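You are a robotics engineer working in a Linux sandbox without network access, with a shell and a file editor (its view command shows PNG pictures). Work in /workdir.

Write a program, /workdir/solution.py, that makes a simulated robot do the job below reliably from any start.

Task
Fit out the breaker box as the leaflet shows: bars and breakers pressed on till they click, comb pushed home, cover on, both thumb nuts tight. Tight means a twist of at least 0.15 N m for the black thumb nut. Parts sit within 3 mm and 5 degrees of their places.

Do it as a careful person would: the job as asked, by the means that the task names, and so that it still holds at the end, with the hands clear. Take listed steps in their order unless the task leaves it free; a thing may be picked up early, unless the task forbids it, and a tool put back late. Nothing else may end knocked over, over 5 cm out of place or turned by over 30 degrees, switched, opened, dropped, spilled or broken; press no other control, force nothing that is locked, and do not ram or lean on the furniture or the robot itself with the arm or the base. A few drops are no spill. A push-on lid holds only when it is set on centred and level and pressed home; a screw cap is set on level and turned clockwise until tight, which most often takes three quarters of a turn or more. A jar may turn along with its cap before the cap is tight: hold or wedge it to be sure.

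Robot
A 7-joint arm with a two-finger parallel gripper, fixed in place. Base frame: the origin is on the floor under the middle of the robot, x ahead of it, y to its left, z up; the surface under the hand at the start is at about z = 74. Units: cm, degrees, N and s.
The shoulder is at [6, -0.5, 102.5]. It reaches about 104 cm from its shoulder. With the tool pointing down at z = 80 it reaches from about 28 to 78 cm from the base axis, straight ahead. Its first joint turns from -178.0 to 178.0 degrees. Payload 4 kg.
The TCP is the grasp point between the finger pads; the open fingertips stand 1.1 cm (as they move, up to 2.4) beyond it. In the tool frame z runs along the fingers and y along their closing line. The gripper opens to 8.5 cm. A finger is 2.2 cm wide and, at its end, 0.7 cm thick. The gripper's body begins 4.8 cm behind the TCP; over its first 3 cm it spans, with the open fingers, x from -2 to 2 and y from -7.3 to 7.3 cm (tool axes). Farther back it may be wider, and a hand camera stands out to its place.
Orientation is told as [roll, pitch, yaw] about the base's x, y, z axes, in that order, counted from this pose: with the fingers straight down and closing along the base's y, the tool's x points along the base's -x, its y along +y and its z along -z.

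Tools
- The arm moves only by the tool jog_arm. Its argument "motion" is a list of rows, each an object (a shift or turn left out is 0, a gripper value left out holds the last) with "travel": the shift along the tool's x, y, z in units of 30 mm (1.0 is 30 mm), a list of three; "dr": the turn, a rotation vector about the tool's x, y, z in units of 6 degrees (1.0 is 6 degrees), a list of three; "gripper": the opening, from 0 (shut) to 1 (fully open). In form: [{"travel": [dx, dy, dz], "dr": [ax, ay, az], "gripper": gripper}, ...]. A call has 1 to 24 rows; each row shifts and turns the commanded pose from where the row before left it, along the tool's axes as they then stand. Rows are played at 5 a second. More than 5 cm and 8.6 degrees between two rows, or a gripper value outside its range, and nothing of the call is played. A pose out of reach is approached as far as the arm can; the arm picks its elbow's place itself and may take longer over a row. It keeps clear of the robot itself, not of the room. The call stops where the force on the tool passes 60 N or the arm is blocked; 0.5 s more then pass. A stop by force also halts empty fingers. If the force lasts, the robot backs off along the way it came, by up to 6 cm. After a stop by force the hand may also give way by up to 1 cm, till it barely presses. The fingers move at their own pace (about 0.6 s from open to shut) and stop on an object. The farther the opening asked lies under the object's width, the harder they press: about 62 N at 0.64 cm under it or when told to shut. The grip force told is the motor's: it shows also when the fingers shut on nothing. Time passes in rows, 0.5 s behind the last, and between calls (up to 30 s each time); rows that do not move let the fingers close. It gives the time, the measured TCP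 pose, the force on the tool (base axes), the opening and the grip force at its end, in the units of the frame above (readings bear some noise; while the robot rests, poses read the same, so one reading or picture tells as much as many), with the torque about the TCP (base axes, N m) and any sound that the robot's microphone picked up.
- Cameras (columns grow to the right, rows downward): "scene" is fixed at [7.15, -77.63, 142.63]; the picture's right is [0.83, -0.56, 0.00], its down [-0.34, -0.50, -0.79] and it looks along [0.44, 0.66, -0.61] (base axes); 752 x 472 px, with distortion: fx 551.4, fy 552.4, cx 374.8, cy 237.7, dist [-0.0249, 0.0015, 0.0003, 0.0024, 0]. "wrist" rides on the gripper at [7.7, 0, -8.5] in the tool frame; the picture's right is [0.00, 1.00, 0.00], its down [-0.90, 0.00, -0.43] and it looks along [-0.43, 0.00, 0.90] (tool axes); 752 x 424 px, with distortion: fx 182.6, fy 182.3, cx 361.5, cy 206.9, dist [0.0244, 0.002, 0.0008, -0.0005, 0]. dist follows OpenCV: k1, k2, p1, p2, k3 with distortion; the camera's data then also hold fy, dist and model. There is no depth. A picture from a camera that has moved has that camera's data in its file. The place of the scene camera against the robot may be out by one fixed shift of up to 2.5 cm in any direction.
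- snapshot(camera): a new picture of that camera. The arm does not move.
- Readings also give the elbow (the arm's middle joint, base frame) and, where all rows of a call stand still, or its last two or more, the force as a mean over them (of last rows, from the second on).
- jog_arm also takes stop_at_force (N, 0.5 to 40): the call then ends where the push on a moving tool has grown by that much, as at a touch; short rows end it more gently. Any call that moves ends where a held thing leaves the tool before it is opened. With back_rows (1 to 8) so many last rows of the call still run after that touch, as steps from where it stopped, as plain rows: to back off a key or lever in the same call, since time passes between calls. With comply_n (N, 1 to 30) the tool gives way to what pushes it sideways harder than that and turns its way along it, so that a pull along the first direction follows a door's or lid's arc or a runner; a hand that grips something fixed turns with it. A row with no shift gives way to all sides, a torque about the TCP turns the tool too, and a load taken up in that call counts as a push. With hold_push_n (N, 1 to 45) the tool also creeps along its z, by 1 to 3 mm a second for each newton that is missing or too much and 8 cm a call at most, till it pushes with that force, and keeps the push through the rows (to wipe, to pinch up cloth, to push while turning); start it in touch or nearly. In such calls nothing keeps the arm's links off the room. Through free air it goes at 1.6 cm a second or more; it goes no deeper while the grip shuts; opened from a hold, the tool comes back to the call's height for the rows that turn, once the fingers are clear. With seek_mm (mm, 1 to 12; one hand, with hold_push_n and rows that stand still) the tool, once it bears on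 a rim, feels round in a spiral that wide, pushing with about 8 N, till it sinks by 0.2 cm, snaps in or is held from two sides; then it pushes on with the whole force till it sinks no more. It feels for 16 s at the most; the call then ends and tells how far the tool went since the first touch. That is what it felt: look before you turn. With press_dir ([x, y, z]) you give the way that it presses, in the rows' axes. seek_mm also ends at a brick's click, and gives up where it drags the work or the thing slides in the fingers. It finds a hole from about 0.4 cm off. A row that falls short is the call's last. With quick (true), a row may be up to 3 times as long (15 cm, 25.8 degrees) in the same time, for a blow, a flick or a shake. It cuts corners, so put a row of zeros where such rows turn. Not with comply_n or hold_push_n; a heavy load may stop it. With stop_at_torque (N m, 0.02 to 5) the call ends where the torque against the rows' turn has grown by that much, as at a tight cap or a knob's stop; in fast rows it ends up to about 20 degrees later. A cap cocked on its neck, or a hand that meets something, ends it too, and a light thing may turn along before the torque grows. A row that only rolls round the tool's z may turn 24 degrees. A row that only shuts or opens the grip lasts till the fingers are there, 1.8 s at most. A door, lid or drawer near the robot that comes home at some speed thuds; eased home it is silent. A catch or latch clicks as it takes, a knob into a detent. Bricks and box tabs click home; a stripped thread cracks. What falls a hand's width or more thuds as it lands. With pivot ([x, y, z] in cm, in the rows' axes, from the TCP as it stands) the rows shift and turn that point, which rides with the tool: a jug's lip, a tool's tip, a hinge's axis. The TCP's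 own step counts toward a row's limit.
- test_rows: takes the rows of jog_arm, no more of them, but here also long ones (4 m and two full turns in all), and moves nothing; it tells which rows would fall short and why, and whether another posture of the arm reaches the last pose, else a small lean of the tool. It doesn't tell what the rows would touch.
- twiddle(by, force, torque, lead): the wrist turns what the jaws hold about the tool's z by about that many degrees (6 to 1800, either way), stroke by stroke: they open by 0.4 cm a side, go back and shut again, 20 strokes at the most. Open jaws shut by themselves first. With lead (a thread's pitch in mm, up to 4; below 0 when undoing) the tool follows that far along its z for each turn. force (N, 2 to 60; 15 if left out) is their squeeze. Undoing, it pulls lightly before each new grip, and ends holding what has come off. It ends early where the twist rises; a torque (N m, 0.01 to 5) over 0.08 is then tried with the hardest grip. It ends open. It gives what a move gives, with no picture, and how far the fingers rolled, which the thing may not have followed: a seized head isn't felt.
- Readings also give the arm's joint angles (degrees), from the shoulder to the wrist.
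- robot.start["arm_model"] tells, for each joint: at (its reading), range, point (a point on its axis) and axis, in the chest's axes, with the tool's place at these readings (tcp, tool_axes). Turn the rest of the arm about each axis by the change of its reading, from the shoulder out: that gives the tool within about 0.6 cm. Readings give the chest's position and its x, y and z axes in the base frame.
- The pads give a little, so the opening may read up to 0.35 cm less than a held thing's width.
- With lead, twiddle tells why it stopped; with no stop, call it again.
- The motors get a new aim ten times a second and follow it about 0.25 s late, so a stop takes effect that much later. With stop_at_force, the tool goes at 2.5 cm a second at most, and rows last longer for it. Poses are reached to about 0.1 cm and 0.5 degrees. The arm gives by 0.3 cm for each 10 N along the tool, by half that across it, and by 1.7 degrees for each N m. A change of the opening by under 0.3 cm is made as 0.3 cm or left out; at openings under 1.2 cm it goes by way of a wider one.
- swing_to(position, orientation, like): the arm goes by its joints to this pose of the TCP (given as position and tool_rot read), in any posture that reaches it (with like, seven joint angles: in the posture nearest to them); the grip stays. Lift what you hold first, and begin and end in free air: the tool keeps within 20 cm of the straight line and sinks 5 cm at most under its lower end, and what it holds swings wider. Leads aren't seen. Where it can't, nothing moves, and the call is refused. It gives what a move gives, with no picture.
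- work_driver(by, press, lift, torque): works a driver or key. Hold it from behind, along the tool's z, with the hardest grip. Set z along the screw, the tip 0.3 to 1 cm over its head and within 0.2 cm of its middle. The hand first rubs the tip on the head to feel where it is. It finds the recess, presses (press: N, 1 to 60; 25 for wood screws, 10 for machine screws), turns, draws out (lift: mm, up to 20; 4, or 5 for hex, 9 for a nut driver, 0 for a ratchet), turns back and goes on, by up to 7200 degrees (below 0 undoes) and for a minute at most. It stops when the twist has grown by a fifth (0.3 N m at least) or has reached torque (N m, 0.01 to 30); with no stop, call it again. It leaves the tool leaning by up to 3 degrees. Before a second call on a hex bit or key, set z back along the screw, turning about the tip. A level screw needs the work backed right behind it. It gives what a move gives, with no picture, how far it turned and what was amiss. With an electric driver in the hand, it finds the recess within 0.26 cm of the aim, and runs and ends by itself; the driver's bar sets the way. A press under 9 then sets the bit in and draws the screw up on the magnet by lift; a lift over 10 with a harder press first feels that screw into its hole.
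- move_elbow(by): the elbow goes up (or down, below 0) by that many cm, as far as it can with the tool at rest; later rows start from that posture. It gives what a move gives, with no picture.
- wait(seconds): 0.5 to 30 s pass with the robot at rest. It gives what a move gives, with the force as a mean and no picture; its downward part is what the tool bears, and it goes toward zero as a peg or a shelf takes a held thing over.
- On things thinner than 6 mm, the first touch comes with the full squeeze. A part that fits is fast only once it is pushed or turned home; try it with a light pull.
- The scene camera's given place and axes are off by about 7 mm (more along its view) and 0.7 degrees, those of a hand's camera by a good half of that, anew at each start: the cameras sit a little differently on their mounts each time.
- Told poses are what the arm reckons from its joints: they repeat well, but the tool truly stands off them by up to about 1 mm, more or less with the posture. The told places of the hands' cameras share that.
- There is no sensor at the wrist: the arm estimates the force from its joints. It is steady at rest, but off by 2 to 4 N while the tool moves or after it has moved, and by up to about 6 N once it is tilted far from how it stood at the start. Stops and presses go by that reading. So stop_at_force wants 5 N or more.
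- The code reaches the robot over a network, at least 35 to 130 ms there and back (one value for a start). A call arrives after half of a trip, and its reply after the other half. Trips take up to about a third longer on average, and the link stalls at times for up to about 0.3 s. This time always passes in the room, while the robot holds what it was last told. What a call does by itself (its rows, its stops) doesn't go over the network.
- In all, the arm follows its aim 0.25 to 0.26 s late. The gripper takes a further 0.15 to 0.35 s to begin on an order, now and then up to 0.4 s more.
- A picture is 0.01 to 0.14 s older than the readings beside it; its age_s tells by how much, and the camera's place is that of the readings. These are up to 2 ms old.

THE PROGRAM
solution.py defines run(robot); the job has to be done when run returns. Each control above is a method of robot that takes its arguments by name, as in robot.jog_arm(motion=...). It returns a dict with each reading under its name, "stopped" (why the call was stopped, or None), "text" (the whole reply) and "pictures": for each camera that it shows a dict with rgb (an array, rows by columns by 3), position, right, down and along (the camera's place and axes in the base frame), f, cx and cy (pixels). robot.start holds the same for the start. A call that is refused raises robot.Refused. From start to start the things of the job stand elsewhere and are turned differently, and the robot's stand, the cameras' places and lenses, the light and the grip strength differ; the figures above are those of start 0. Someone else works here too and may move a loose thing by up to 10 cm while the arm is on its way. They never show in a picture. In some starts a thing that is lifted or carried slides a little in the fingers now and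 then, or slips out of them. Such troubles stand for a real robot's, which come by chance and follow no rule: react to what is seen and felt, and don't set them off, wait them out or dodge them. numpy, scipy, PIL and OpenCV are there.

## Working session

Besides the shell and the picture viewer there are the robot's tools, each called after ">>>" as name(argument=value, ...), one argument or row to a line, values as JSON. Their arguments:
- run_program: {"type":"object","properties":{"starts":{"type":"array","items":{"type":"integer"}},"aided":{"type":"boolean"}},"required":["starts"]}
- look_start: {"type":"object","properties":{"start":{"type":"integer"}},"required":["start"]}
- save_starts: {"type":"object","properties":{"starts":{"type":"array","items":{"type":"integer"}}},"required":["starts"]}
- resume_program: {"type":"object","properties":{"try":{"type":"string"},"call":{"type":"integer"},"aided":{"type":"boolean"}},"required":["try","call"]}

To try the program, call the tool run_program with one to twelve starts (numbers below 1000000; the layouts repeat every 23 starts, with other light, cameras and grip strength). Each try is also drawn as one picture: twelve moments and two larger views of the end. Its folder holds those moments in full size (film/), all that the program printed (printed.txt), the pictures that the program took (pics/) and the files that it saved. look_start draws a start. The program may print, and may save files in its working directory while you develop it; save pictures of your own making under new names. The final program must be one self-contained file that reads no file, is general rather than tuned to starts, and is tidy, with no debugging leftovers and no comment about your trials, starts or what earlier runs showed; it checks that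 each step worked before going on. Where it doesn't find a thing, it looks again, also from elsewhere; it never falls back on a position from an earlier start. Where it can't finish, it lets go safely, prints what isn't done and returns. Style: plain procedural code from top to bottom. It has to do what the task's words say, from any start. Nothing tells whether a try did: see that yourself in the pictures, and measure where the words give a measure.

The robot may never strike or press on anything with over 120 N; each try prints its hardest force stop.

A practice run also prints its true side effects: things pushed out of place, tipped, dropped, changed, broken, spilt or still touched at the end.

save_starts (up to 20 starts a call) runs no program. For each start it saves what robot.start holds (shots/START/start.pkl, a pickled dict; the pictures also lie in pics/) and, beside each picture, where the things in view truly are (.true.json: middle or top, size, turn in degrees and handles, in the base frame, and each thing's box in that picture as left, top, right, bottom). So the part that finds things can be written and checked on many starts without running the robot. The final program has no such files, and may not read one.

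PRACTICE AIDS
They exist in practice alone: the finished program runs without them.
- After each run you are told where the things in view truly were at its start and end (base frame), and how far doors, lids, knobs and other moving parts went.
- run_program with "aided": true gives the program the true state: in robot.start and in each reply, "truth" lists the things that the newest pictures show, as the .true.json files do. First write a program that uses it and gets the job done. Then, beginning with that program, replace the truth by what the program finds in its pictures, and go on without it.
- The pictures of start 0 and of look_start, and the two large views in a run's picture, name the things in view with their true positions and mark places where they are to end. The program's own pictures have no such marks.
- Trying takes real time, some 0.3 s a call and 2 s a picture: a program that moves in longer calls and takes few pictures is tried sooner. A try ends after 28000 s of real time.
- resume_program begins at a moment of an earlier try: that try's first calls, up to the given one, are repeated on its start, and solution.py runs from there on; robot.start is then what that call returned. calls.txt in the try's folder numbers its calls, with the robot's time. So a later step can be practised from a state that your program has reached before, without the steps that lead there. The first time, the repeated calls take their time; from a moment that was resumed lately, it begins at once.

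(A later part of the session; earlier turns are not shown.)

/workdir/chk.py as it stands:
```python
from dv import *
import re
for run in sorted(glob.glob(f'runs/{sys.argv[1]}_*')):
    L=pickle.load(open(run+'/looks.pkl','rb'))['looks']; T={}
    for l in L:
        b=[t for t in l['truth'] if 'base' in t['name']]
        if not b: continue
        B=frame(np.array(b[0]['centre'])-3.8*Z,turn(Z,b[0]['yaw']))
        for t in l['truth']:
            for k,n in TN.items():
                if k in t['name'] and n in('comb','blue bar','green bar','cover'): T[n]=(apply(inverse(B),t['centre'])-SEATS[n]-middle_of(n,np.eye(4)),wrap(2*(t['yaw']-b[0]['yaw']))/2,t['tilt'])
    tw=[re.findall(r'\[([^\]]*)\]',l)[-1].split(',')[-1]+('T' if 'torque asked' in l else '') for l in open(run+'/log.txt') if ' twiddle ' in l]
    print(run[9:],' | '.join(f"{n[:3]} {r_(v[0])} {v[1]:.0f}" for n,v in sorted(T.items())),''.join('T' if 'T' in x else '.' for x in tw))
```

>>> run_program(
  starts=[122,123,124,125,126,127,128,129,130,131,132,139],
  aided=true,
)

```text
start 122: the program ran to its end; ended at 1279 s after 497 calls; force stops 0; side effects: none; picture: runs/041_start122/film.png
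truly, at the start (base frame, cm): breaker box base middle [60.5, 0.9, 77.8], turned 81.0 degrees; orange comb busbar middle [67.7, 34.4, 74.8], turned -97.0 degrees; breaker box cover middle [63.5, -30.0, 76.7], turned -90.0 degrees; red main switch middle [68.4, 18.1, 77.5], turned -87.0 degrees; earth leakage unit middle [68.5, 25.0, 77.5], turned -90.0 degrees; white breaker middle [55.0, 28.3, 77.5], turned -83.0 degrees; grey breaker middle [57.1, 18.1, 77.5], turned -75.0 degrees; grey breaker middle [59.3, 33.9, 77.5], turned -71.0 degrees; black breaker middle [55.8, 23.7, 77.5], turned -81.0 degrees; blue neutral bar middle [62.0, 50.6, 74.7], turned 114.0 degrees; green earth bar middle [61.0, 41.3, 74.7], turned 167.0 degrees; black thumb nut middle [51.2, -14.8, 74.7], turned -114.0 degrees; black thumb nut middle [68.2, -15.6, 74.7], turned -85.0 degrees; leaflet middle [82.4, 1.0, 87.3], turned -90.0 degrees
truly, at the end (base frame, cm): breaker box base middle [60.5, 0.9, 77.8], turned 81.0 degrees; breaker box cover middle [60.6, 0.8, 78.5], turned 81.0 degrees; red main switch middle [59.6, -4.6, 78.3], turned 81.0 degrees; earth leakage unit middle [60.2, -0.9, 78.3], turned 81.0 degrees; white breaker middle [60.7, 1.8, 78.3], turned 81.0 degrees; grey breaker middle [61.3, 5.5, 78.3], turned 81.0 degrees; grey breaker middle [61.0, 3.7, 78.3], turned 81.0 degrees; black breaker middle [61.5, 7.3, 78.3], turned 81.0 degrees; black thumb nut middle [65.3, -9.7, 80.5], turned 147.0 degrees; black thumb nut middle [55.7, 11.5, 80.5], turned -180.0 degrees; leaflet middle [82.4, 1.0, 87.3], turned -90.0 degrees; leaflet middle [82.6, -44.0, 87.3], turned 90.0 degrees

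start 123: the program ran to its end; ended at 1192 s after 498 calls; force stops 0; side effects: none; picture: runs/041_start123/film.png
truly, at the start (base frame, cm): breaker box base middle [68.5, 1.0, 77.8], turned -90.0 degrees; orange comb busbar middle [61.8, 49.6, 74.8], turned -93.0 degrees; breaker box cover middle [66.3, -33.8, 76.7], turned -95.0 degrees; red main switch middle [71.9, 18.0, 77.5], turned -95.0 degrees; earth leakage unit middle [71.8, 26.5, 77.5], turned -95.0 degrees; white breaker middle [60.4, 26.8, 77.5], turned -102.0 degrees; grey breaker middle [59.5, 18.0, 77.5], turned -82.0 degrees; grey breaker middle [60.7, 36.1, 77.5], turned -76.0 degrees; black breaker middle [59.9, 22.2, 77.5], turned -93.0 degrees; blue neutral bar middle [56.0, 46.5, 74.7], turned -122.0 degrees; green earth bar middle [69.7, 40.1, 74.7], turned -10.0 degrees; black thumb nut middle [56.8, 10.3, 74.7], turned 165.0 degrees; black thumb nut middle [71.3, -15.5, 74.7], turned 109.0 degrees
truly, at the end (base frame, cm): breaker box base middle [68.5, 1.0, 77.8], turned -90.0 degrees; breaker box cover middle [68.5, 1.1, 78.5], turned -90.0 degrees; red main switch middle [68.5, 6.5, 78.3], turned -90.0 degrees; earth leakage unit middle [68.5, 2.8, 78.3], turned -90.0 degrees; white breaker middle [68.5, 0.1, 78.3], turned -90.0 degrees; grey breaker middle [68.5, -3.6, 78.3], turned -90.0 degrees; grey breaker middle [68.5, -1.8, 78.3], turned -90.0 degrees; black breaker middle [68.5, -5.5, 78.3], turned -90.0 degrees; black thumb nut middle [74.9, -8.7, 80.5], turned 11.0 degrees; black thumb nut middle [62.1, 10.7, 80.5], turned -171.0 degrees; leaflet middle [88.8, 1.4, 87.3], turned -90.0 degrees

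start 124: the program ran to its end; ended at 1156 s after 482 calls; force stops 0; side effects: none; picture: runs/041_start124/film.png
truly, at the start (base frame, cm): breaker box base middle [63.5, -9.0, 77.8], turned -90.0 degrees; orange comb busbar middle [66.3, 34.0, 74.8], turned 127.0 degrees; breaker box cover middle [61.3, -39.9, 76.7], turned -95.0 degrees; red main switch middle [66.9, 9.2, 77.5], turned -87.0 degrees; earth leakage unit middle [67.4, 14.6, 77.5], turned -91.0 degrees; white breaker middle [54.3, 16.9, 77.5], turned -95.0 degrees; grey breaker middle [57.1, 8.2, 77.5], turned -104.0 degrees; grey breaker middle [55.6, 25.1, 77.5], turned -94.0 degrees; black breaker middle [57.0, 12.5, 77.5], turned -90.0 degrees; blue neutral bar middle [61.9, 45.2, 74.7], turned -178.0 degrees; green earth bar middle [55.1, 31.8, 74.7], turned -148.0 degrees; black thumb nut middle [50.9, 1.4, 74.7], turned 103.0 degrees; black thumb nut middle [52.9, -23.7, 74.7], turned 86.0 degrees; leaflet middle [83.4, -10.3, 87.3], turned -90.0 degrees
truly, at the end (base frame, cm): breaker box base middle [63.5, -9.0, 77.8], turned -90.0 degrees; breaker box cover middle [63.5, -9.0, 78.5], turned -90.0 degrees; red main switch middle [63.5, -3.5, 78.3], turned -90.0 degrees; earth leakage unit middle [63.5, -7.2, 78.3], turned -90.0 degrees; white breaker middle [63.5, -9.9, 78.3], turned -90.0 degrees; grey breaker middle [63.5, -13.6, 78.3], turned -90.0 degrees; grey breaker middle [63.5, -11.8, 78.3], turned -90.0 degrees; black breaker middle [63.5, -15.5, 78.3], turned -90.0 degrees; black thumb nut middle [69.9, -18.7, 80.5], turned -164.0 degrees; black thumb nut middle [57.1, 0.7, 80.5], turned 174.0 degrees; leaflet middle [83.4, -10.3, 87.3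], turned -90.0 degrees

start 125: the program ran to its end; ended at 1212 s after 506 calls; force stops 0; side effects: none; picture: runs/041_start125/film.png
truly, at the start (base frame, cm): breaker box base middle [58.5, -14.0, 77.8], turned -90.0 degrees; orange comb busbar middle [62.0, 23.9, 74.8], turned -90.0 degrees; breaker box cover middle [55.3, -47.0, 76.7], turned -78.0 degrees; red main switch middle [62.5, 0.9, 77.5], turned -99.0 degrees; earth leakage unit middle [61.3, 11.4, 75.8], turned -124.0 degrees; white breaker middle [50.8, 14.1, 77.5], turned -89.0 degrees; grey breaker middle [52.2, 1.8, 77.5], turned -88.0 degrees; grey breaker middle [52.3, 18.3, 77.5], turned -94.0 degrees; black breaker middle [49.2, 10.3, 77.5], turned -86.0 degrees; blue neutral bar middle [49.1, 23.5, 74.7], turned 37.0 degrees; green earth bar middle [55.0, 31.1, 74.7], turned 44.0 degrees; black thumb nut middle [45.9, -19.6, 74.7], turned -61.0 degrees; black thumb nut middle [46.8, -15.0, 74.7], turned -172.0 degrees; leaflet middle [77.4, -14.0, 87.3], turned -90.0 degrees
truly, at the end (base frame, cm): breaker box base middle [58.5, -14.0, 77.8], turned -90.0 degrees; breaker box cover middle [58.4, -13.9, 78.5], turned -90.0 degrees; red main switch middle [58.5, -8.5, 78.3], turned -90.0 degrees; earth leakage unit middle [58.5, -12.2, 78.3], turned -90.0 degrees; white breaker middle [58.5, -14.9, 78.3], turned -90.0 degrees; grey breaker middle [58.5, -16.8, 78.3], turned -90.0 degrees; grey breaker middle [58.5, -18.6, 78.3], turned -90.0 degrees; black breaker middle [58.5, -20.5, 78.3], turned -90.0 degrees; black thumb nut middle [64.9, -23.7, 80.5], turned 176.0 degrees; black thumb nut middle [52.1, -4.3, 80.5], turned 62.0 degrees; leaflet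 middle [77.4, -14.0, 87.3], turned -90.0 degrees

start 126: the program ran to its end; ended at 1345 s after 557 calls; force stops 0; side effects: none; picture: runs/041_start126/film.png
truly, at the start (base frame, cm): breaker box base middle [68.3, 0.4, 77.8], turned -90.0 degrees; orange comb busbar middle [71.1, 40.5, 74.8], turned 96.0 degrees; breaker box cover middle [68.5, -30.0, 76.7], turned -90.0 degrees; red main switch middle [72.5, 17.1, 75.8], turned -130.0 degrees; earth leakage unit middle [71.6, 28.1, 75.8], turned 134.0 degrees; white breaker middle [61.8, 27.3, 77.5], turned -80.0 degrees; grey breaker middle [61.8, 17.4, 77.5], turned -99.0 degrees; grey breaker middle [59.9, 34.9, 77.5], turned -100.0 degrees; black breaker middle [62.0, 22.5, 77.5], turned -90.0 degrees; blue neutral bar middle [58.6, 47.8, 74.7], turned 113.0 degrees; green earth bar middle [65.4, 44.3, 75.1], turned -83.0 degrees; black thumb nut middle [57.4, -24.2, 74.7], turned -2.0 degrees; black thumb nut middle [55.7, -4.2, 74.7], turned -167.0 degrees
truly, at the end (base frame, cm): breaker box base middle [68.3, 0.4, 77.8], turned -90.0 degrees; breaker box cover middle [68.3, 0.4, 78.5], turned -90.0 degrees; red main switch middle [68.3, 6.0, 78.3], turned -90.0 degrees; earth leakage unit middle [68.3, 2.3, 78.3], turned -90.0 degrees; white breaker middle [68.3, -0.5, 78.3], turned -90.0 degrees; grey breaker middle [68.3, -4.2, 78.3], turned -90.0 degrees; grey breaker middle [68.3, -2.4, 78.3], turned -90.0 degrees; black breaker middle [68.3, -6.1, 78.3], turned -90.0 degrees; black thumb nut middle [61.8, 10.1, 80.5], turned 82.0 degrees; black thumb nut middle [74.7, -9.3, 80.5], turned -89.0 degrees; leaflet middle [88.7, 2.2, 87.3], turned -90.0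 degrees

start 127: the program ran to its end; ended at 1168 s after 483 calls; force stops 0; side effects: none; picture: runs/041_start127/film.png
truly, at the start (base frame, cm): breaker box base middle [57.1, -0.2, 77.8], turned -90.0 degrees; orange comb busbar middle [52.5, 43.0, 74.8], turned 1.0 degrees; breaker box cover middle [55.5, -34.3, 76.7], turned -92.0 degrees; red main switch middle [62.0, 16.9, 77.5], turned -87.0 degrees; earth leakage unit middle [61.9, 24.5, 77.5], turned -88.0 degrees; white breaker middle [53.1, 29.4, 77.5], turned -85.0 degrees; grey breaker middle [51.4, 14.6, 77.5], turned -106.0 degrees; grey breaker middle [54.2, 34.7, 77.5], turned -86.0 degrees; black breaker middle [50.1, 20.0, 77.5], turned -83.0 degrees; blue neutral bar middle [53.6, 54.4, 74.7], turned -176.0 degrees; green earth bar middle [62.6, 47.4, 74.7], turned -73.0 degrees; black thumb nut middle [45.5, 4.3, 74.7], turned 53.0 degrees; black thumb nut middle [53.4, -18.6, 74.7], turned 69.0 degrees; leaflet middle [78.6, 1.5, 87.3], turned -91.0 degrees
truly, at the end (base frame, cm): breaker box base middle [57.1, -0.2, 77.8], turned -90.0 degrees; breaker box cover middle [57.1, -0.2, 78.5], turned -90.0 degrees; red main switch middle [57.1, 5.3, 78.3], turned -90.0 degrees; earth leakage unit middle [57.1, 1.6, 78.3], turned -90.0 degrees; white breaker middle [57.1, -1.1, 78.3], turned -90.0 degrees; grey breaker middle [57.1, -4.8, 78.3], turned -90.0 degrees; grey breaker middle [57.1, -3.0, 78.3], turned -91.0 degrees; black breaker middle [57.1, -6.7, 78.3], turned -90.0 degrees; black thumb nut middle [63.5, -9.9, 80.5], turned -51.0 degrees; black thumb nut middle [50.7, 9.5, 80.5], turned 155.0 degrees; leaflet middle [78.6, 1.5, 87.3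], turned -91.0 degrees

start 128: the program ran to its end; ended at 1271 s after 547 calls; force stops 0; side effects: none; picture: runs/041_start128/film.png
truly, at the start (base frame, cm): breaker box base middle [63.5, -4.0, 77.8], turned -90.0 degrees; orange comb busbar middle [67.9, 42.7, 74.8], turned -113.0 degrees; breaker box cover middle [60.4, -36.3, 76.7], turned -87.0 degrees; red main switch middle [66.8, 10.9, 77.5], turned -92.0 degrees; earth leakage unit middle [67.7, 21.3, 75.8], turned -18.0 degrees; white breaker middle [55.2, 22.1, 77.5], turned -85.0 degrees; grey breaker middle [56.6, 11.9, 77.5], turned -70.0 degrees; grey breaker middle [62.7, 29.4, 77.5], turned -84.0 degrees; black breaker middle [57.1, 18.3, 77.5], turned -87.0 degrees; blue neutral bar middle [53.9, 27.0, 74.7], turned 174.0 degrees; green earth bar middle [53.0, 43.8, 74.7], turned 125.0 degrees; black thumb nut middle [68.0, -21.1, 74.7], turned -96.0 degrees; black thumb nut middle [51.2, -3.5, 74.7], turned -52.0 degrees
truly, at the end (base frame, cm): breaker box base middle [63.5, -4.0, 77.8], turned -90.0 degrees; breaker box cover middle [63.4, -4.0, 78.5], turned -90.0 degrees; red main switch middle [63.5, 1.5, 78.3], turned -90.0 degrees; earth leakage unit middle [63.5, -2.2, 78.3], turned -90.0 degrees; white breaker middle [63.5, -4.9, 78.3], turned -90.0 degrees; grey breaker middle [63.5, -6.8, 78.3], turned -90.0 degrees; grey breaker middle [63.5, -8.6, 78.3], turned -90.0 degrees; black breaker middle [63.5, -10.5, 78.3], turned -90.0 degrees; black thumb nut middle [69.9, -13.7, 80.5], turned -1.0 degrees; black thumb nut middle [57.1, 5.7, 80.5], turned -175.0 degrees; leaflet middle [82.4, -4.0, 87.3], turned -90.0 degrees

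start 129: the program ran to its end; ended at 1238 s after 513 calls; force stops 0; side effects: none; picture: runs/041_start129/film.png
truly, at the start (base frame, cm): breaker box base middle [68.5, -4.0, 77.8], turned -90.0 degrees; orange comb busbar middle [72.2, 30.1, 74.8], turned 84.0 degrees; breaker box cover middle [68.5, -35.0, 76.7], turned -90.0 degrees; red main switch middle [72.0, 15.1, 77.5], turned -97.0 degrees; earth leakage unit middle [68.6, 45.8, 75.8], turned 179.0 degrees; white breaker middle [64.0, 23.8, 77.5], turned -78.0 degrees; grey breaker middle [62.2, 13.5, 77.5], turned -94.0 degrees; grey breaker middle [62.0, 28.5, 77.5], turned -90.0 degrees; black breaker middle [61.0, 18.0, 77.5], turned -88.0 degrees; blue neutral bar middle [56.6, 5.0, 74.7], turned 37.0 degrees; green earth bar middle [65.7, 34.6, 74.7], turned -52.0 degrees; black thumb nut middle [56.8, -31.5, 74.7], turned -109.0 degrees; black thumb nut middle [56.3, -16.1, 74.7], turned -35.0 degrees
truly, at the end (base frame, cm): breaker box base middle [68.5, -4.0, 77.8], turned -90.0 degrees; breaker box cover middle [68.4, -3.9, 78.5], turned -90.0 degrees; red main switch middle [68.5, 1.5, 78.3], turned -90.0 degrees; earth leakage unit middle [68.5, -2.2, 78.3], turned -90.0 degrees; white breaker middle [68.5, -4.9, 78.3], turned -90.0 degrees; grey breaker middle [68.5, -8.6, 78.3], turned -90.0 degrees; grey breaker middle [68.5, -6.8, 78.3], turned -90.0 degrees; black breaker middle [68.5, -10.5, 78.3], turned -90.0 degrees; black thumb nut middle [74.9, -13.7, 80.5], turned -8.0 degrees; black thumb nut middle [62.1, 5.7, 80.5], turned 67.0 degrees; leaflet middle [88.0, -3.1, 87.3], turned -90.0 degrees

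start 130: the program ran to its end; ended at 1173 s after 497 calls; force stops 0; side effects: none; picture: runs/041_start130/film.png
truly, at the start (base frame, cm): breaker box base middle [62.0, -8.5, 77.8], turned -88.0 degrees; orange comb busbar middle [59.8, 27.7, 74.8], turned -2.0 degrees; breaker box cover middle [60.8, -50.9, 76.7], turned -92.0 degrees; red main switch middle [68.2, 7.2, 77.5], turned -92.0 degrees; earth leakage unit middle [67.0, 15.9, 77.5], turned -79.0 degrees; white breaker middle [56.7, 16.9, 77.5], turned -88.0 degrees; grey breaker middle [58.4, 8.2, 77.5], turned -103.0 degrees; grey breaker middle [61.1, 22.4, 77.5], turned -88.0 degrees; black breaker middle [56.1, 12.8, 77.5], turned -93.0 degrees; blue neutral bar middle [57.4, 36.9, 74.7], turned 63.0 degrees; green earth bar middle [67.2, 40.5, 74.7], turned -3.0 degrees; black thumb nut middle [66.9, -26.2, 74.7], turned -67.0 degrees; black thumb nut middle [50.4, -6.5, 74.7], turned 77.0 degrees; leaflet middle [82.4, -9.0, 87.3], turned -90.0 degrees
truly, at the end (base frame, cm): breaker box base middle [62.0, -8.5, 77.8], turned -88.0 degrees; breaker box cover middle [61.9, -8.4, 78.5], turned -88.0 degrees; red main switch middle [61.8, -3.0, 78.3], turned -88.0 degrees; earth leakage unit middle [61.9, -6.7, 78.3], turned -88.0 degrees; white breaker middle [62.0, -9.4, 78.3], turned -88.0 degrees; grey breaker middle [62.2, -13.1, 78.3], turned -88.0 degrees; grey breaker middle [62.1, -11.3, 78.3], turned -88.0 degrees; black breaker middle [62.3, -15.0, 78.3], turned -88.0 degrees; black thumb nut middle [55.2, 0.9, 80.5], turned -180.0 degrees; black thumb nut middle [68.8, -18.0, 80.5], turned 18.0 degrees; leaflet middle [82.4, -9.0, 87.3], turned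 -90.0 degrees

start 131: the program ran to its end; ended at 1565 s after 687 calls; force stops 0; side effects: none; picture: runs/041_start131/film.png
truly, at the start (base frame, cm): breaker box base middle [68.5, -9.0, 77.8], turned -90.0 degrees; orange comb busbar middle [71.9, 28.5, 74.8], turned 104.0 degrees; breaker box cover middle [66.3, -40.4, 76.7], turned -78.0 degrees; red main switch middle [71.6, 11.5, 77.5], turned -92.0 degrees; earth leakage unit middle [63.1, 36.0, 75.8], turned -149.0 degrees; white breaker middle [66.3, 19.2, 77.5], turned -89.0 degrees; grey breaker middle [67.4, 5.7, 77.5], turned -90.0 degrees; grey breaker middle [62.0, 23.5, 77.5], turned -90.0 degrees; black breaker middle [60.1, 9.8, 77.5], turned -96.0 degrees; blue neutral bar middle [67.6, 41.4, 74.7], turned 16.0 degrees; green earth bar middle [57.9, 17.4, 74.7], turned -97.0 degrees; black thumb nut middle [61.3, -24.4, 74.7], turned 116.0 degrees; black thumb nut middle [71.4, -23.5, 74.7], turned 124.0 degrees
truly, at the end (base frame, cm): breaker box base middle [67.7, -9.0, 77.8], turned -90.0 degrees; breaker box cover middle [67.7, -8.9, 78.5], turned -90.0 degrees; red main switch middle [67.8, -3.4, 78.3], turned -90.0 degrees; earth leakage unit middle [67.8, -7.1, 78.3], turned -90.0 degrees; white breaker middle [67.7, -9.9, 78.3], turned -90.0 degrees; grey breaker middle [67.7, -11.8, 78.3], turned -90.0 degrees; grey breaker middle [67.7, -13.6, 78.3], turned -90.0 degrees; black breaker middle [67.7, -15.5, 78.3], turned -90.0 degrees; black thumb nut middle [61.4, 0.7, 80.5], turned -155.0 degrees; black thumb nut middle [74.1, -18.7, 80.5], turned -146.0 degrees; leaflet middle [87.4, -9.0, 87.3], turned -90.0 degrees

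start 132: the program ran to its end; ended at 1185 s after 507 calls; force stops 0; side effects: none; picture: runs/041_start132/film.png
truly, at the start (base frame, cm): breaker box base middle [58.2, -5.6, 77.8], turned -90.0 degrees; orange comb busbar middle [62.6, 35.8, 74.8], turned -105.0 degrees; breaker box cover middle [58.5, -35.0, 76.7], turned -90.0 degrees; red main switch middle [53.2, 45.6, 75.8], turned 84.0 degrees; earth leakage unit middle [60.9, 17.2, 75.8], turned 140.0 degrees; white breaker middle [51.8, 22.1, 77.5], turned -77.0 degrees; grey breaker middle [51.0, 12.0, 77.5], turned -73.0 degrees; grey breaker middle [53.6, 29.5, 77.5], turned -103.0 degrees; black breaker middle [50.5, 16.8, 77.5], turned -84.0 degrees; blue neutral bar middle [47.1, 35.9, 74.7], turned -100.0 degrees; green earth bar middle [52.7, 36.1, 75.1], turned -117.0 degrees; black thumb nut middle [46.7, -26.6, 74.7], turned -25.0 degrees; black thumb nut middle [47.3, -13.5, 74.7], turned 180.0 degrees
truly, at the end (base frame, cm): breaker box base middle [58.2, -5.6, 77.8], turned -90.0 degrees; breaker box cover middle [58.2, -5.5, 78.5], turned -90.0 degrees; red main switch middle [58.2, 0.0, 78.3], turned -90.0 degrees; earth leakage unit middle [58.2, -3.7, 78.3], turned -90.0 degrees; white breaker middle [58.2, -6.5, 78.3], turned -90.0 degrees; grey breaker middle [58.2, -10.2, 78.3], turned -90.0 degrees; grey breaker middle [58.2, -8.3, 78.3], turned -90.0 degrees; black breaker middle [58.2, -12.0, 78.3], turned -90.0 degrees; black thumb nut middle [64.6, -15.3, 80.5], turned 74.0 degrees; black thumb nut middle [51.8, 4.1, 80.5], turned 54.0 degrees; leaflet middle [77.4, -4.0, 87.3], turned -90.0 degrees

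start 139: the program ran to its end; ended at 1247 s after 523 calls; force stops 0; side effects: none; picture: runs/041_start139/film.png
truly, at the start (base frame, cm): breaker box base middle [68.5, -9.0, 77.8], turned -90.0 degrees; orange comb busbar middle [75.0, 29.0, 74.8], turned -93.0 degrees; breaker box cover middle [65.2, -45.8, 76.7], turned 100.0 degrees; red main switch middle [71.9, 8.6, 77.5], turned -94.0 degrees; earth leakage unit middle [73.5, 15.0, 77.5], turned -90.0 degrees; white breaker middle [60.7, 17.4, 77.5], turned -93.0 degrees; grey breaker middle [60.2, 7.7, 77.5], turned -80.0 degrees; grey breaker middle [63.0, 23.8, 77.5], turned -118.0 degrees; black breaker middle [62.2, 12.7, 77.5], turned -89.0 degrees; blue neutral bar middle [56.3, -1.4, 74.7], turned 68.0 degrees; green earth bar middle [68.6, 36.5, 74.7], turned -147.0 degrees; black thumb nut middle [56.0, -11.3, 74.7], turned 175.0 degrees; black thumb nut middle [67.5, -24.9, 74.7], turned 18.0 degrees
truly, at the end (base frame, cm): breaker box base middle [67.5, -8.9, 77.8], turned -90.0 degrees; breaker box cover middle [67.5, -8.8, 78.5], turned -90.0 degrees; red main switch middle [67.5, -3.4, 78.3], turned -90.0 degrees; earth leakage unit middle [67.5, -7.1, 78.3], turned -90.0 degrees; white breaker middle [67.5, -9.9, 78.3], turned -90.0 degrees; grey breaker middle [67.5, -13.6, 78.3], turned -90.0 degrees; grey breaker middle [67.5, -11.7, 78.3], turned -90.0 degrees; black breaker middle [67.5, -15.4, 78.3], turned -90.0 degrees; black thumb nut middle [73.9, -18.6, 80.5], turned 53.0 degrees; black thumb nut middle [61.1, 0.8, 80.5], turned 109.0 degrees; leaflet middle [87.4, -9.0, 87.3], turned -90.0 degrees
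```

```bash
cd /workdir; export OMP_NUM_THREADS=1 OPENBLAS_NUM_THREADS=1; python chk.py 041; grep -h "PRINT\|COMB\|Error" runs/041_*/log.txt | cut -c1-220 | head -80
```

```text
start122 blu 0.08 -0.02 -0.06 0 | com -0.06 -0.03 -0.00 0 | cov -0.08 -0.11 -0.05 0 | gre 0.08 -0.06 -0.06 0 ..TT..TTT
start123 blu 0.00 0.00 -0.06 0 | com 0.05 -0.06 -0.00 0 | cov -0.10 0.00 -0.05 0 | gre 0.00 0.00 -0.06 0 ..TT..TTT
start124 blu 0.00 0.00 -0.06 0 | com 0.05 0.04 -0.00 0 | cov 0.00 0.00 -0.05 0 | gre 0.00 0.00 -0.06 0 ..TT..TTT
start125 blu 0.00 0.00 -0.06 0 | com -0.05 0.04 -0.00 0 | cov -0.10 -0.10 -0.05 0 | gre 0.00 0.00 -0.06 0 ..TT..TTT
start126 blu 0.00 0.00 -0.06 0 | com 0.15 -0.06 -0.00 0 | cov 0.00 0.00 -0.05 0 | gre 0.00 0.00 -0.06 1 ..TT..TTT
start127 blu 0.00 -0.00 -0.06 0 | com 0.05 -0.06 -0.00 0 | cov 0.00 0.00 -0.05 0 | gre 0.00 -0.00 -0.06 0 ..TT..TTT
start128 blu 0.00 0.00 -0.06 0 | com 0.05 0.04 -0.00 0 | cov 0.00 -0.10 -0.05 0 | gre 0.00 0.00 -0.06 0 ..TT..TTT
start129 blu 0.00 0.00 -0.06 0 | com -0.05 0.04 -0.00 0 | cov -0.10 -0.10 -0.05 0 | gre 0.00 0.00 -0.06 0 ..TT..TTT
start130 blu 0.01 -0.04 -0.06 0 | com 0.00 -0.03 -0.00 0 | cov -0.10 -0.10 -0.05 0 | gre 0.02 -0.02 -0.06 0 ..TT..TTT
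start131 blu 0.00 0.00 -0.06 0 | com 0.05 -0.06 -0.00 0 | cov -0.10 -0.10 -0.05 0 | gre 0.00 -0.10 -0.06 0 ..TT..TTT
start132 blu 0.00 0.00 -0.06 0 | com -0.05 0.04 -0.00 0 | cov -0.10 0.00 -0.05 0 | gre 0.00 0.00 -0.06 0 ..TT..TTT
start139 blu 0.00 0.00 -0.06 0 | com -0.05 0.04 -0.00 0 | cov -0.10 0.00 -0.05 0 | gre 0.00 0.00 -0.06 0 ..TT..TTT
 432   876 COMB -0.06 0.37 [65.0, 2.0, 76.8] 81.0 base [60.5, 0.9, 77.8] 81.0 nuts [([65.3, -9.7, 80.9], 81.0), ([68.2, -15.6, 74.7], -85.0)]
 436   950 COMB -0.06 0.37 [65.0, 2.0, 76.8] 81.0 base [60.5, 0.9, 77.8] 81.0 nuts [([65.3, -9.7, 80.6], -94.0), ([68.2, -15.6, 74.7], -85.0)]
 440  1004 COMB -0.06 0.37 [65.0, 2.0, 76.8] 81.0 base [60.5, 0.9, 77.8] 81.0 nuts [([65.3, -9.7, 80.5], 154.0), ([68.2, -15.6, 74.7], -85.0)]
 444  1017 COMB -0.06 0.37 [65.0, 2.0, 76.8] 81.0 base [60.5, 0.9, 77.8] 81.0 nuts [([65.3, -9.7, 80.5], 153.0), ([68.2, -15.6, 74.7], -85.0)]
 471  1120 COMB -0.06 0.37 [65.0, 2.0, 76.8] 81.0 base [60.5, 0.9, 77.8] 81.0 nuts [([65.3, -9.7, 80.5], 153.0), ([55.7, 11.5, 80.8], -9.0)]
 475  1193 COMB -0.06 0.37 [65.0, 2.0, 76.8] 81.0 base [60.5, 0.9, 77.8] 81.0 nuts [([65.3, -9.7, 80.5], 153.0), ([55.7, 11.5, 80.6], 170.0)]
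 479  1234 COMB -0.06 0.37 [65.0, 2.0, 76.8] 81.0 base [60.5, 0.9, 77.8] 81.0 nuts [([65.3, -9.7, 80.5], 153.0), ([55.7, 11.5, 80.5], -173.0)]
 483  1248 COMB -0.06 0.37 [65.0, 2.0, 76.8] 81.0 base [60.5, 0.9, 77.8] 81.0 nuts [([65.3, -9.7, 80.5], 153.0), ([55.7, 11.5, 80.5], -180.0)]
 494  1275 COMB -0.06 0.37 [65.0, 2.0, 76.8] 81.0 base [60.5, 0.9, 77.8] 81.0 nuts [([65.3, -9.7, 80.5], 147.0), ([55.7, 11.5, 80.5], -180.0)]
 434   790 COMB 0.05 0.34 [64.2, -0.9, 76.8] -90.0 base [68.5, 1.0, 77.8] -90.0 nuts [([56.8, 10.3, 74.7], 165.0), ([62.1, 10.7, 80.8], 47.0)]
 438   865 COMB 0.05 0.34 [64.2, -0.9, 76.8] -90.0 base [68.5, 1.0, 77.8] -90.0 nuts [([56.8, 10.3, 74.7], 165.0), ([62.1, 10.7, 80.6], -136.0)]
 442   916 COMB 0.05 0.34 [64.2, -0.9, 76.8] -90.0 base [68.5, 1.0, 77.8] -90.0 nuts [([56.8, 10.3, 74.7], 165.0), ([62.1, 10.7, 80.5], -159.0)]
 446   928 COMB 0.05 0.34 [64.2, -0.9, 76.8] -90.0 base [68.5, 1.0, 77.8] -90.0 nuts [([56.8, 10.3, 74.7], 165.0), ([62.1, 10.7, 80.5], -161.0)]
 472  1020 COMB 0.05 0.34 [64.2, -0.9, 76.8] -90.0 base [68.5, 1.0, 77.8] -90.0 nuts [([74.9, -8.7, 80.9], -3.0), ([62.1, 10.7, 80.5], -161.0)]
 476  1094 COMB 0.05 0.34 [64.2, -0.9, 76.8] -90.0 base [68.5, 1.0, 77.8] -90.0 nuts [([74.9, -8.7, 80.6], 178.0), ([62.1, 10.7, 80.5], -161.0)]
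 480  1149 COMB 0.05 0.34 [64.2, -0.9, 76.8] -90.0 base [68.5, 1.0, 77.8] -90.0 nuts [([74.9, -8.7, 80.5], 19.0), ([62.1, 10.7, 80.5], -161.0)]
 484  1162 COMB 0.05 0.34 [64.2, -0.9, 76.8] -90.0 base [68.5, 1.0, 77.8] -90.0 nuts [([74.9, -8.7, 80.5], 11.0), ([62.1, 10.7, 80.5], -161.0)]
 495  1189 COMB 0.05 0.34 [64.2, -0.9, 76.8] -90.0 base [68.5, 1.0, 77.8] -90.0 nuts [([74.9, -8.7, 80.5], 11.0), ([62.1, 10.7, 80.5], -171.0)]
 418   762 COMB 0.05 0.44 [59.3, -10.9, 76.8] -90.0 base [63.5, -9.0, 77.8] -90.0 nuts [([50.9, 1.4, 74.7], 103.0), ([57.1, 0.7, 80.8], 10.0)]
 422   823 COMB 0.05 0.44 [59.3, -10.9, 76.8] -90.0 base [63.5, -9.0, 77.8] -90.0 nuts [([50.9, 1.4, 74.7], 103.0), ([57.1, 0.7, 80.6], 14.0)]
 426   878 COMB 0.05 0.44 [59.3, -10.9, 76.8] -90.0 base [63.5, -9.0, 77.8] -90.0 nuts [([50.9, 1.4, 74.7], 103.0), ([57.1, 0.7, 80.5], -168.0)]
 430   891 COMB 0.05 0.44 [59.3, -10.9, 76.8] -90.0 base [63.5, -9.0, 77.8] -90.0 nuts [([50.9, 1.4, 74.7], 103.0), ([57.1, 0.7, 80.5], -176.0)]
 456   995 COMB 0.05 0.44 [59.3, -10.9, 76.8] -90.0 base [63.5, -9.0, 77.8] -90.0 nuts [([69.9, -18.7, 80.8], -55.0), ([57.1, 0.7, 80.5], -176.0)]
 460  1068 COMB 0.05 0.44 [59.3, -10.9, 76.8] -90.0 base [63.5, -9.0, 77.8] -90.0 nuts [([69.9, -18.7, 80.6], 125.0), ([57.1, 0.7, 80.5], -176.0)]
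 464  1108 COMB 0.05 0.44 [59.3, -10.9, 76.8] -90.0 base [63.5, -9.0, 77.8] -90.0 nuts [([69.9, -18.7, 80.5], -152.0), ([57.1, 0.7, 80.5], -176.0)]
 468  1122 COMB 0.05 0.44 [59.3, -10.9, 76.8] -90.0 base [63.5, -9.0, 77.8] -90.0 nuts [([69.9, -18.7, 80.5], -164.0), ([57.1, 0.7, 80.5], -176.0)]
 479  1151 COMB 0.05 0.44 [59.3, -10.9, 76.8] -90.0 base [63.5, -9.0, 77.8] -90.0 nuts [([69.9, -18.7, 80.5], -164.0), ([57.1, 0.7, 80.5], 174.0)]
 442   805 COMB -0.05 0.44 [54.3, -15.8, 76.8] -90.0 base [58.5, -14.0, 77.8] -90.0 nuts [([45.9, -19.6, 74.7], -61.0), ([52.1, -4.3, 80.9], -27.0)]
 446   878 COMB -0.05 0.44 [54.3, -15.8, 76.8] -90.0 base [58.5, -14.0, 77.8] -90.0 nuts [([45.9, -19.6, 74.7], -61.0), ([52.1, -4.3, 80.6], 150.0)]
 450   930 COMB -0.05 0.44 [54.3, -15.8, 76.8] -90.0 base [58.5, -14.0, 77.8] -90.0 nuts [([45.9, -19.6, 74.7], -61.0), ([52.1, -4.3, 80.5], 82.0)]
 454   944 COMB -0.05 0.34 [54.2, -15.8, 76.8] -90.0 base [58.5, -14.0, 77.8] -90.0 nuts [([45.9, -19.6, 74.7], -61.0), ([52.1, -4.3, 80.5], 62.0)]
 480  1040 COMB -0.05 0.34 [54.2, -15.8, 76.8] -90.0 base [58.5, -14.0, 77.8] -90.0 nuts [([64.9, -23.7, 80.9], 99.0), ([52.1, -4.3, 80.5], 62.0)]
 484  1115 COMB -0.05 0.44 [54.3, -15.8, 76.8] -90.0 base [58.5, -14.0, 77.8] -90.0 nuts [([64.9, -23.7, 80.6], -84.0), ([52.1, -4.3, 80.5], 62.0)]
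 488  1168 COMB -0.05 0.44 [54.3, -15.8, 76.8] -90.0 base [58.5, -14.0, 77.8] -90.0 nuts [([64.9, -23.7, 80.5], -171.0), ([52.1, -4.3, 80.5], 62.0)]
 492  1181 COMB -0.05 0.44 [54.3, -15.8, 76.8] -90.0 base [58.5, -14.0, 77.8] -90.0 nuts [([64.9, -23.7, 80.5], 176.0), ([52.1, -4.3, 80.5], 62.0)]
 503  1208 COMB -0.05 0.34 [54.2, -15.8, 76.8] -90.0 base [58.5, -14.0, 77.8] -90.0 nuts [([64.9, -23.7, 80.5], 176.0), ([52.1, -4.3, 80.5], 62.0)]
 117   214 PRINT Trying again: it slipped out of the fingers
 493   952 COMB 0.15 0.44 [64.1, -1.6, 76.8] -90.0 base [68.3, 0.4, 77.8] -90.0 nuts [([61.8, 10.1, 80.8], -66.0), ([55.7, -4.2, 74.7], -167.0)]
 497  1025 COMB 0.15 0.44 [64.1, -1.6, 76.8] -90.0 base [68.3, 0.4, 77.8] -90.0 nuts [([61.8, 10.1, 80.6], 110.0), ([55.7, -4.2, 74.7], -167.0)]
 501  1074 COMB 0.05 0.44 [64.1, -1.5, 76.8] -90.0 base [68.3, 0.4, 77.8] -90.0 nuts [([61.8, 10.1, 80.5], 88.0), ([55.7, -4.2, 74.7], -167.0)]
 505  1088 COMB 0.05 0.44 [64.1, -1.5, 76.8] -90.0 base [68.3, 0.4, 77.8] -90.0 nuts [([61.8, 10.1, 80.5], 87.0), ([55.7, -4.2, 74.7], -167.0)]
 531  1188 COMB 0.15 0.34 [64.0, -1.6, 76.8] -90.0 base [68.3, 0.4, 77.8] -90.0 nuts [([61.8, 10.1, 80.5], 87.0), ([74.7, -9.3, 80.8], 24.0)]
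 535  1261 COMB 0.15 0.34 [64.0, -1.6, 76.8] -90.0 base [68.3, 0.4, 77.8] -90.0 nuts [([61.8, 10.1, 80.5], 87.0), ([74.7, -9.3, 80.6], -157.0)]
 539  1302 COMB 0.15 0.34 [64.0, -1.6, 76.8] -90.0 base [68.3, 0.4, 77.8] -90.0 nuts [([61.8, 10.1, 80.5], 87.0), ([74.7, -9.3, 80.5], -97.0)]
 543  1316 COMB 0.15 0.34 [64.0, -1.6, 76.8] -90.0 base [68.3, 0.4, 77.8] -90.0 nuts [([61.8, 10.1, 80.5], 87.0), ([74.7, -9.3, 80.5], -89.0)]
 554  1342 COMB 0.15 0.34 [64.0, -1.6, 76.8] -90.0 base [68.3, 0.4, 77.8] -90.0 nuts [([61.8, 10.1, 80.5], 82.0), ([74.7, -9.3, 80.5], -89.0)]
 218   360 PRINT Trying again: it slipped out of the fingers
 419   772 COMB 0.05 0.34 [52.8, -2.1, 76.8] -90.0 base [57.1, -0.2, 77.8] -90.0 nuts [([45.5, 4.3, 74.7], 53.0), ([50.7, 9.5, 80.8], -17.0)]
 423   845 COMB 0.05 0.34 [52.8, -2.1, 76.8] -90.0 base [57.1, -0.2, 77.8] -90.0 nuts [([45.5, 4.3, 74.7], 53.0), ([50.7, 9.5, 80.6], 161.0)]
 427   885 COMB 0.05 0.34 [52.8, -2.1, 76.8] -90.0 base [57.1, -0.2, 77.8] -90.0 nuts [([45.5, 4.3, 74.7], 53.0), ([50.7, 9.5, 80.5], 174.0)]
 431   899 COMB 0.05 0.34 [52.8, -2.1, 76.8] -90.0 base [57.1, -0.2, 77.8] -90.0 nuts [([45.5, 4.3, 74.7], 53.0), ([50.7, 9.5, 80.5], 160.0)]
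 457   997 COMB 0.05 0.34 [52.8, -2.1, 76.8] -90.0 base [57.1, -0.2, 77.8] -90.0 nuts [([63.5, -9.9, 80.9], -147.0), ([50.7, 9.5, 80.5], 160.0)]
 461  1071 COMB 0.05 0.34 [52.8, -2.1, 76.8] -90.0 base [57.1, -0.2, 77.8] -90.0 nuts [([63.5, -9.9, 80.6], 32.0), ([50.7, 9.5, 80.5], 160.0)]
 465  1124 COMB 0.05 0.34 [52.8, -2.1, 76.8] -90.0 base [57.1, -0.2, 77.8] -90.0 nuts [([63.5, -9.9, 80.5], -50.0), ([50.7, 9.5, 80.5], 160.0)]
 469  1138 COMB 0.05 0.34 [52.8, -2.1, 76.8] -90.0 base [57.1, -0.2, 77.8] -90.0 nuts [([63.5, -9.9, 80.5], -51.0), ([50.7, 9.5, 80.5], 160.0)]
 480  1164 COMB 0.05 0.34 [52.8, -2.1, 76.8] -90.0 base [57.1, -0.2, 77.8] -90.0 nuts [([63.5, -9.9, 80.5], -51.0), ([50.7, 9.5, 80.5], 155.0)]
 329   537 PRINT Trying again: it slipped out of the fingers
 483   866 COMB 0.05 0.44 [59.3, -5.9, 76.8] -90.0 base [63.5, -4.0, 77.8] -90.0 nuts [([68.0, -21.1, 74.7], -96.0), ([57.1, 5.7, 80.9], 117.0)]
 487   927 COMB 0.05 0.44 [59.3, -5.9, 76.8] -90.0 base [63.5, -4.0, 77.8] -90.0 nuts [([68.0, -21.1, 74.7], -96.0), ([57.1, 5.7, 80.7], 117.0)]
 491   995 COMB 0.05 0.44 [59.3, -5.9, 76.8] -90.0 base [63.5, -4.0, 77.8] -90.0 nuts [([68.0, -21.1, 74.7], -96.0), ([57.1, 5.7, 80.5], -154.0)]
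 495  1008 COMB 0.05 0.44 [59.3, -5.9, 76.8] -90.0 base [63.5, -4.0, 77.8] -90.0 nuts [([68.0, -21.1, 74.7], -96.0), ([57.1, 5.7, 80.5], -160.0)]
 521  1106 COMB 0.05 0.44 [59.3, -5.9, 76.8] -90.0 base [63.5, -4.0, 77.8] -90.0 nuts [([69.9, -13.7, 80.8], -164.0), ([57.1, 5.7, 80.5], -160.0)]
 525  1167 COMB 0.05 0.44 [59.3, -5.9, 76.8] -90.0 base [63.5, -4.0, 77.8] -90.0 nuts [([69.9, -13.7, 80.6], -162.0), ([57.1, 5.7, 80.5], -160.0)]
 529  1231 COMB 0.05 0.44 [59.3, -5.9, 76.8] -90.0 base [63.5, -4.0, 77.8] -90.0 nuts [([69.9, -13.7, 80.5], 12.0), ([57.1, 5.7, 80.5], -160.0)]
 533  1244 COMB 0.05 0.44 [59.3, -5.9, 76.8] -90.0 base [63.5, -4.0, 77.8] -90.0 nuts [([69.9, -13.7, 80.5], -1.0), ([57.1, 5.7, 80.5], -160.0)]
 544  1268 COMB 0.05 0.44 [59.3, -5.9, 76.8] -90.0 base [63.5, -4.0, 77.8] -90.0 nuts [([69.9, -13.7, 80.5], -1.0), ([57.1, 5.7, 80.5], -175.0)]
 449   842 COMB -0.05 0.44 [64.3, -5.8, 76.8] -90.0 base [68.5, -4.0, 77.8] -90.0 nuts [([56.8, -31.5, 74.7], -109.0), ([62.1, 5.7, 80.8], -106.0)]
 453   918 COMB -0.05 0.44 [64.3, -5.8, 76.8] -90.0 base [68.5, -4.0, 77.8] -90.0 nuts [([56.8, -31.5, 74.7], -109.0), ([62.1, 5.7, 80.6], 72.0)]
 457   960 COMB -0.05 0.44 [64.3, -5.8, 76.8] -90.0 base [68.5, -4.0, 77.8] -90.0 nuts [([56.8, -31.5, 74.7], -109.0), ([62.1, 5.7, 80.5], 70.0)]
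 461   975 COMB -0.05 0.44 [64.3, -5.8, 76.8] -90.0 base [68.5, -4.0, 77.8] -90.0 nuts [([56.8, -31.5, 74.7], -109.0), ([62.1, 5.7, 80.5], 68.0)]
 487  1072 COMB -0.05 0.44 [64.3, -5.8, 76.8] -90.0 base [68.5, -4.0, 77.8] -90.0 nuts [([74.9, -13.7, 80.8], -178.0), ([62.1, 5.7, 80.5], 68.0)]
 491  1145 COMB -0.05 0.44 [64.3, -5.8, 76.8] -90.0 base [68.5, -4.0, 77.8] -90.0 nuts [([74.9, -13.7, 80.6], 11.0), ([62.1, 5.7, 80.5], 68.0)]
 495  1195 COMB -0.05 0.44 [64.3, -5.8, 76.8] -90.0 base [68.5, -4.0, 77.8] -90.0 nuts [([74.9, -13.7, 80.5], -3.0), ([62.1, 5.7, 80.5], 68.0)]
 499  1209 COMB -0.05 0.44 [64.3, -5.8, 76.8] -90.0 base [68.5, -4.0, 77.8] -90.0 nuts [([74.9, -13.7, 80.5], -8.0), ([62.1, 5.7, 80.5], 68.0)]
 510  1234 COMB -0.05 0.44 [64.3, -5.8, 76.8] -90.0 base [68.5, -4.0, 77.8] -90.0 nuts [([74.9, -13.7, 80.5], -8.0), ([62.1, 5.7, 80.5], 67.0)]
 429   766 COMB 0.00 0.37 [57.8, -10.5, 76.8] -88.0 base [62.0, -8.5, 77.8] -88.0 nuts [([55.2, 0.9, 80.8], 26.0), ([50.4, -6.5, 74.7], 77.0)]
 433   827 COMB 0.00 0.37 [57.8, -10.5, 76.8] -88.0 base [62.0, -8.5, 77.8] -88.0 nuts [([55.2, 0.9, 80.6], 26.0), ([50.4, -6.5, 74.7], 77.0)]
 437   892 COMB 0.00 0.37 [57.8, -10.5, 76.8] -88.0 base [62.0, -8.5, 77.8] -88.0 nuts [([55.2, 0.9, 80.5], -164.0), ([50.4, -6.5, 74.7], 77.0)]
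 441   906 COMB 0.00 0.37 [57.8, -10.5, 76.8] -88.0 base [62.0, -8.5, 77.8] -88.0 nuts [([55.2, 0.9, 80.5], -179.0), ([50.4, -6.5, 74.7], 77.0)]
 471  1008 COMB 0.00 0.37 [57.8, -10.5, 76.8] -88.0 base [62.0, -8.5, 77.8] -88.0 nuts [([55.2, 0.9, 80.5], -179.0), ([68.8, -18.0, 80.8], -125.0)]
```

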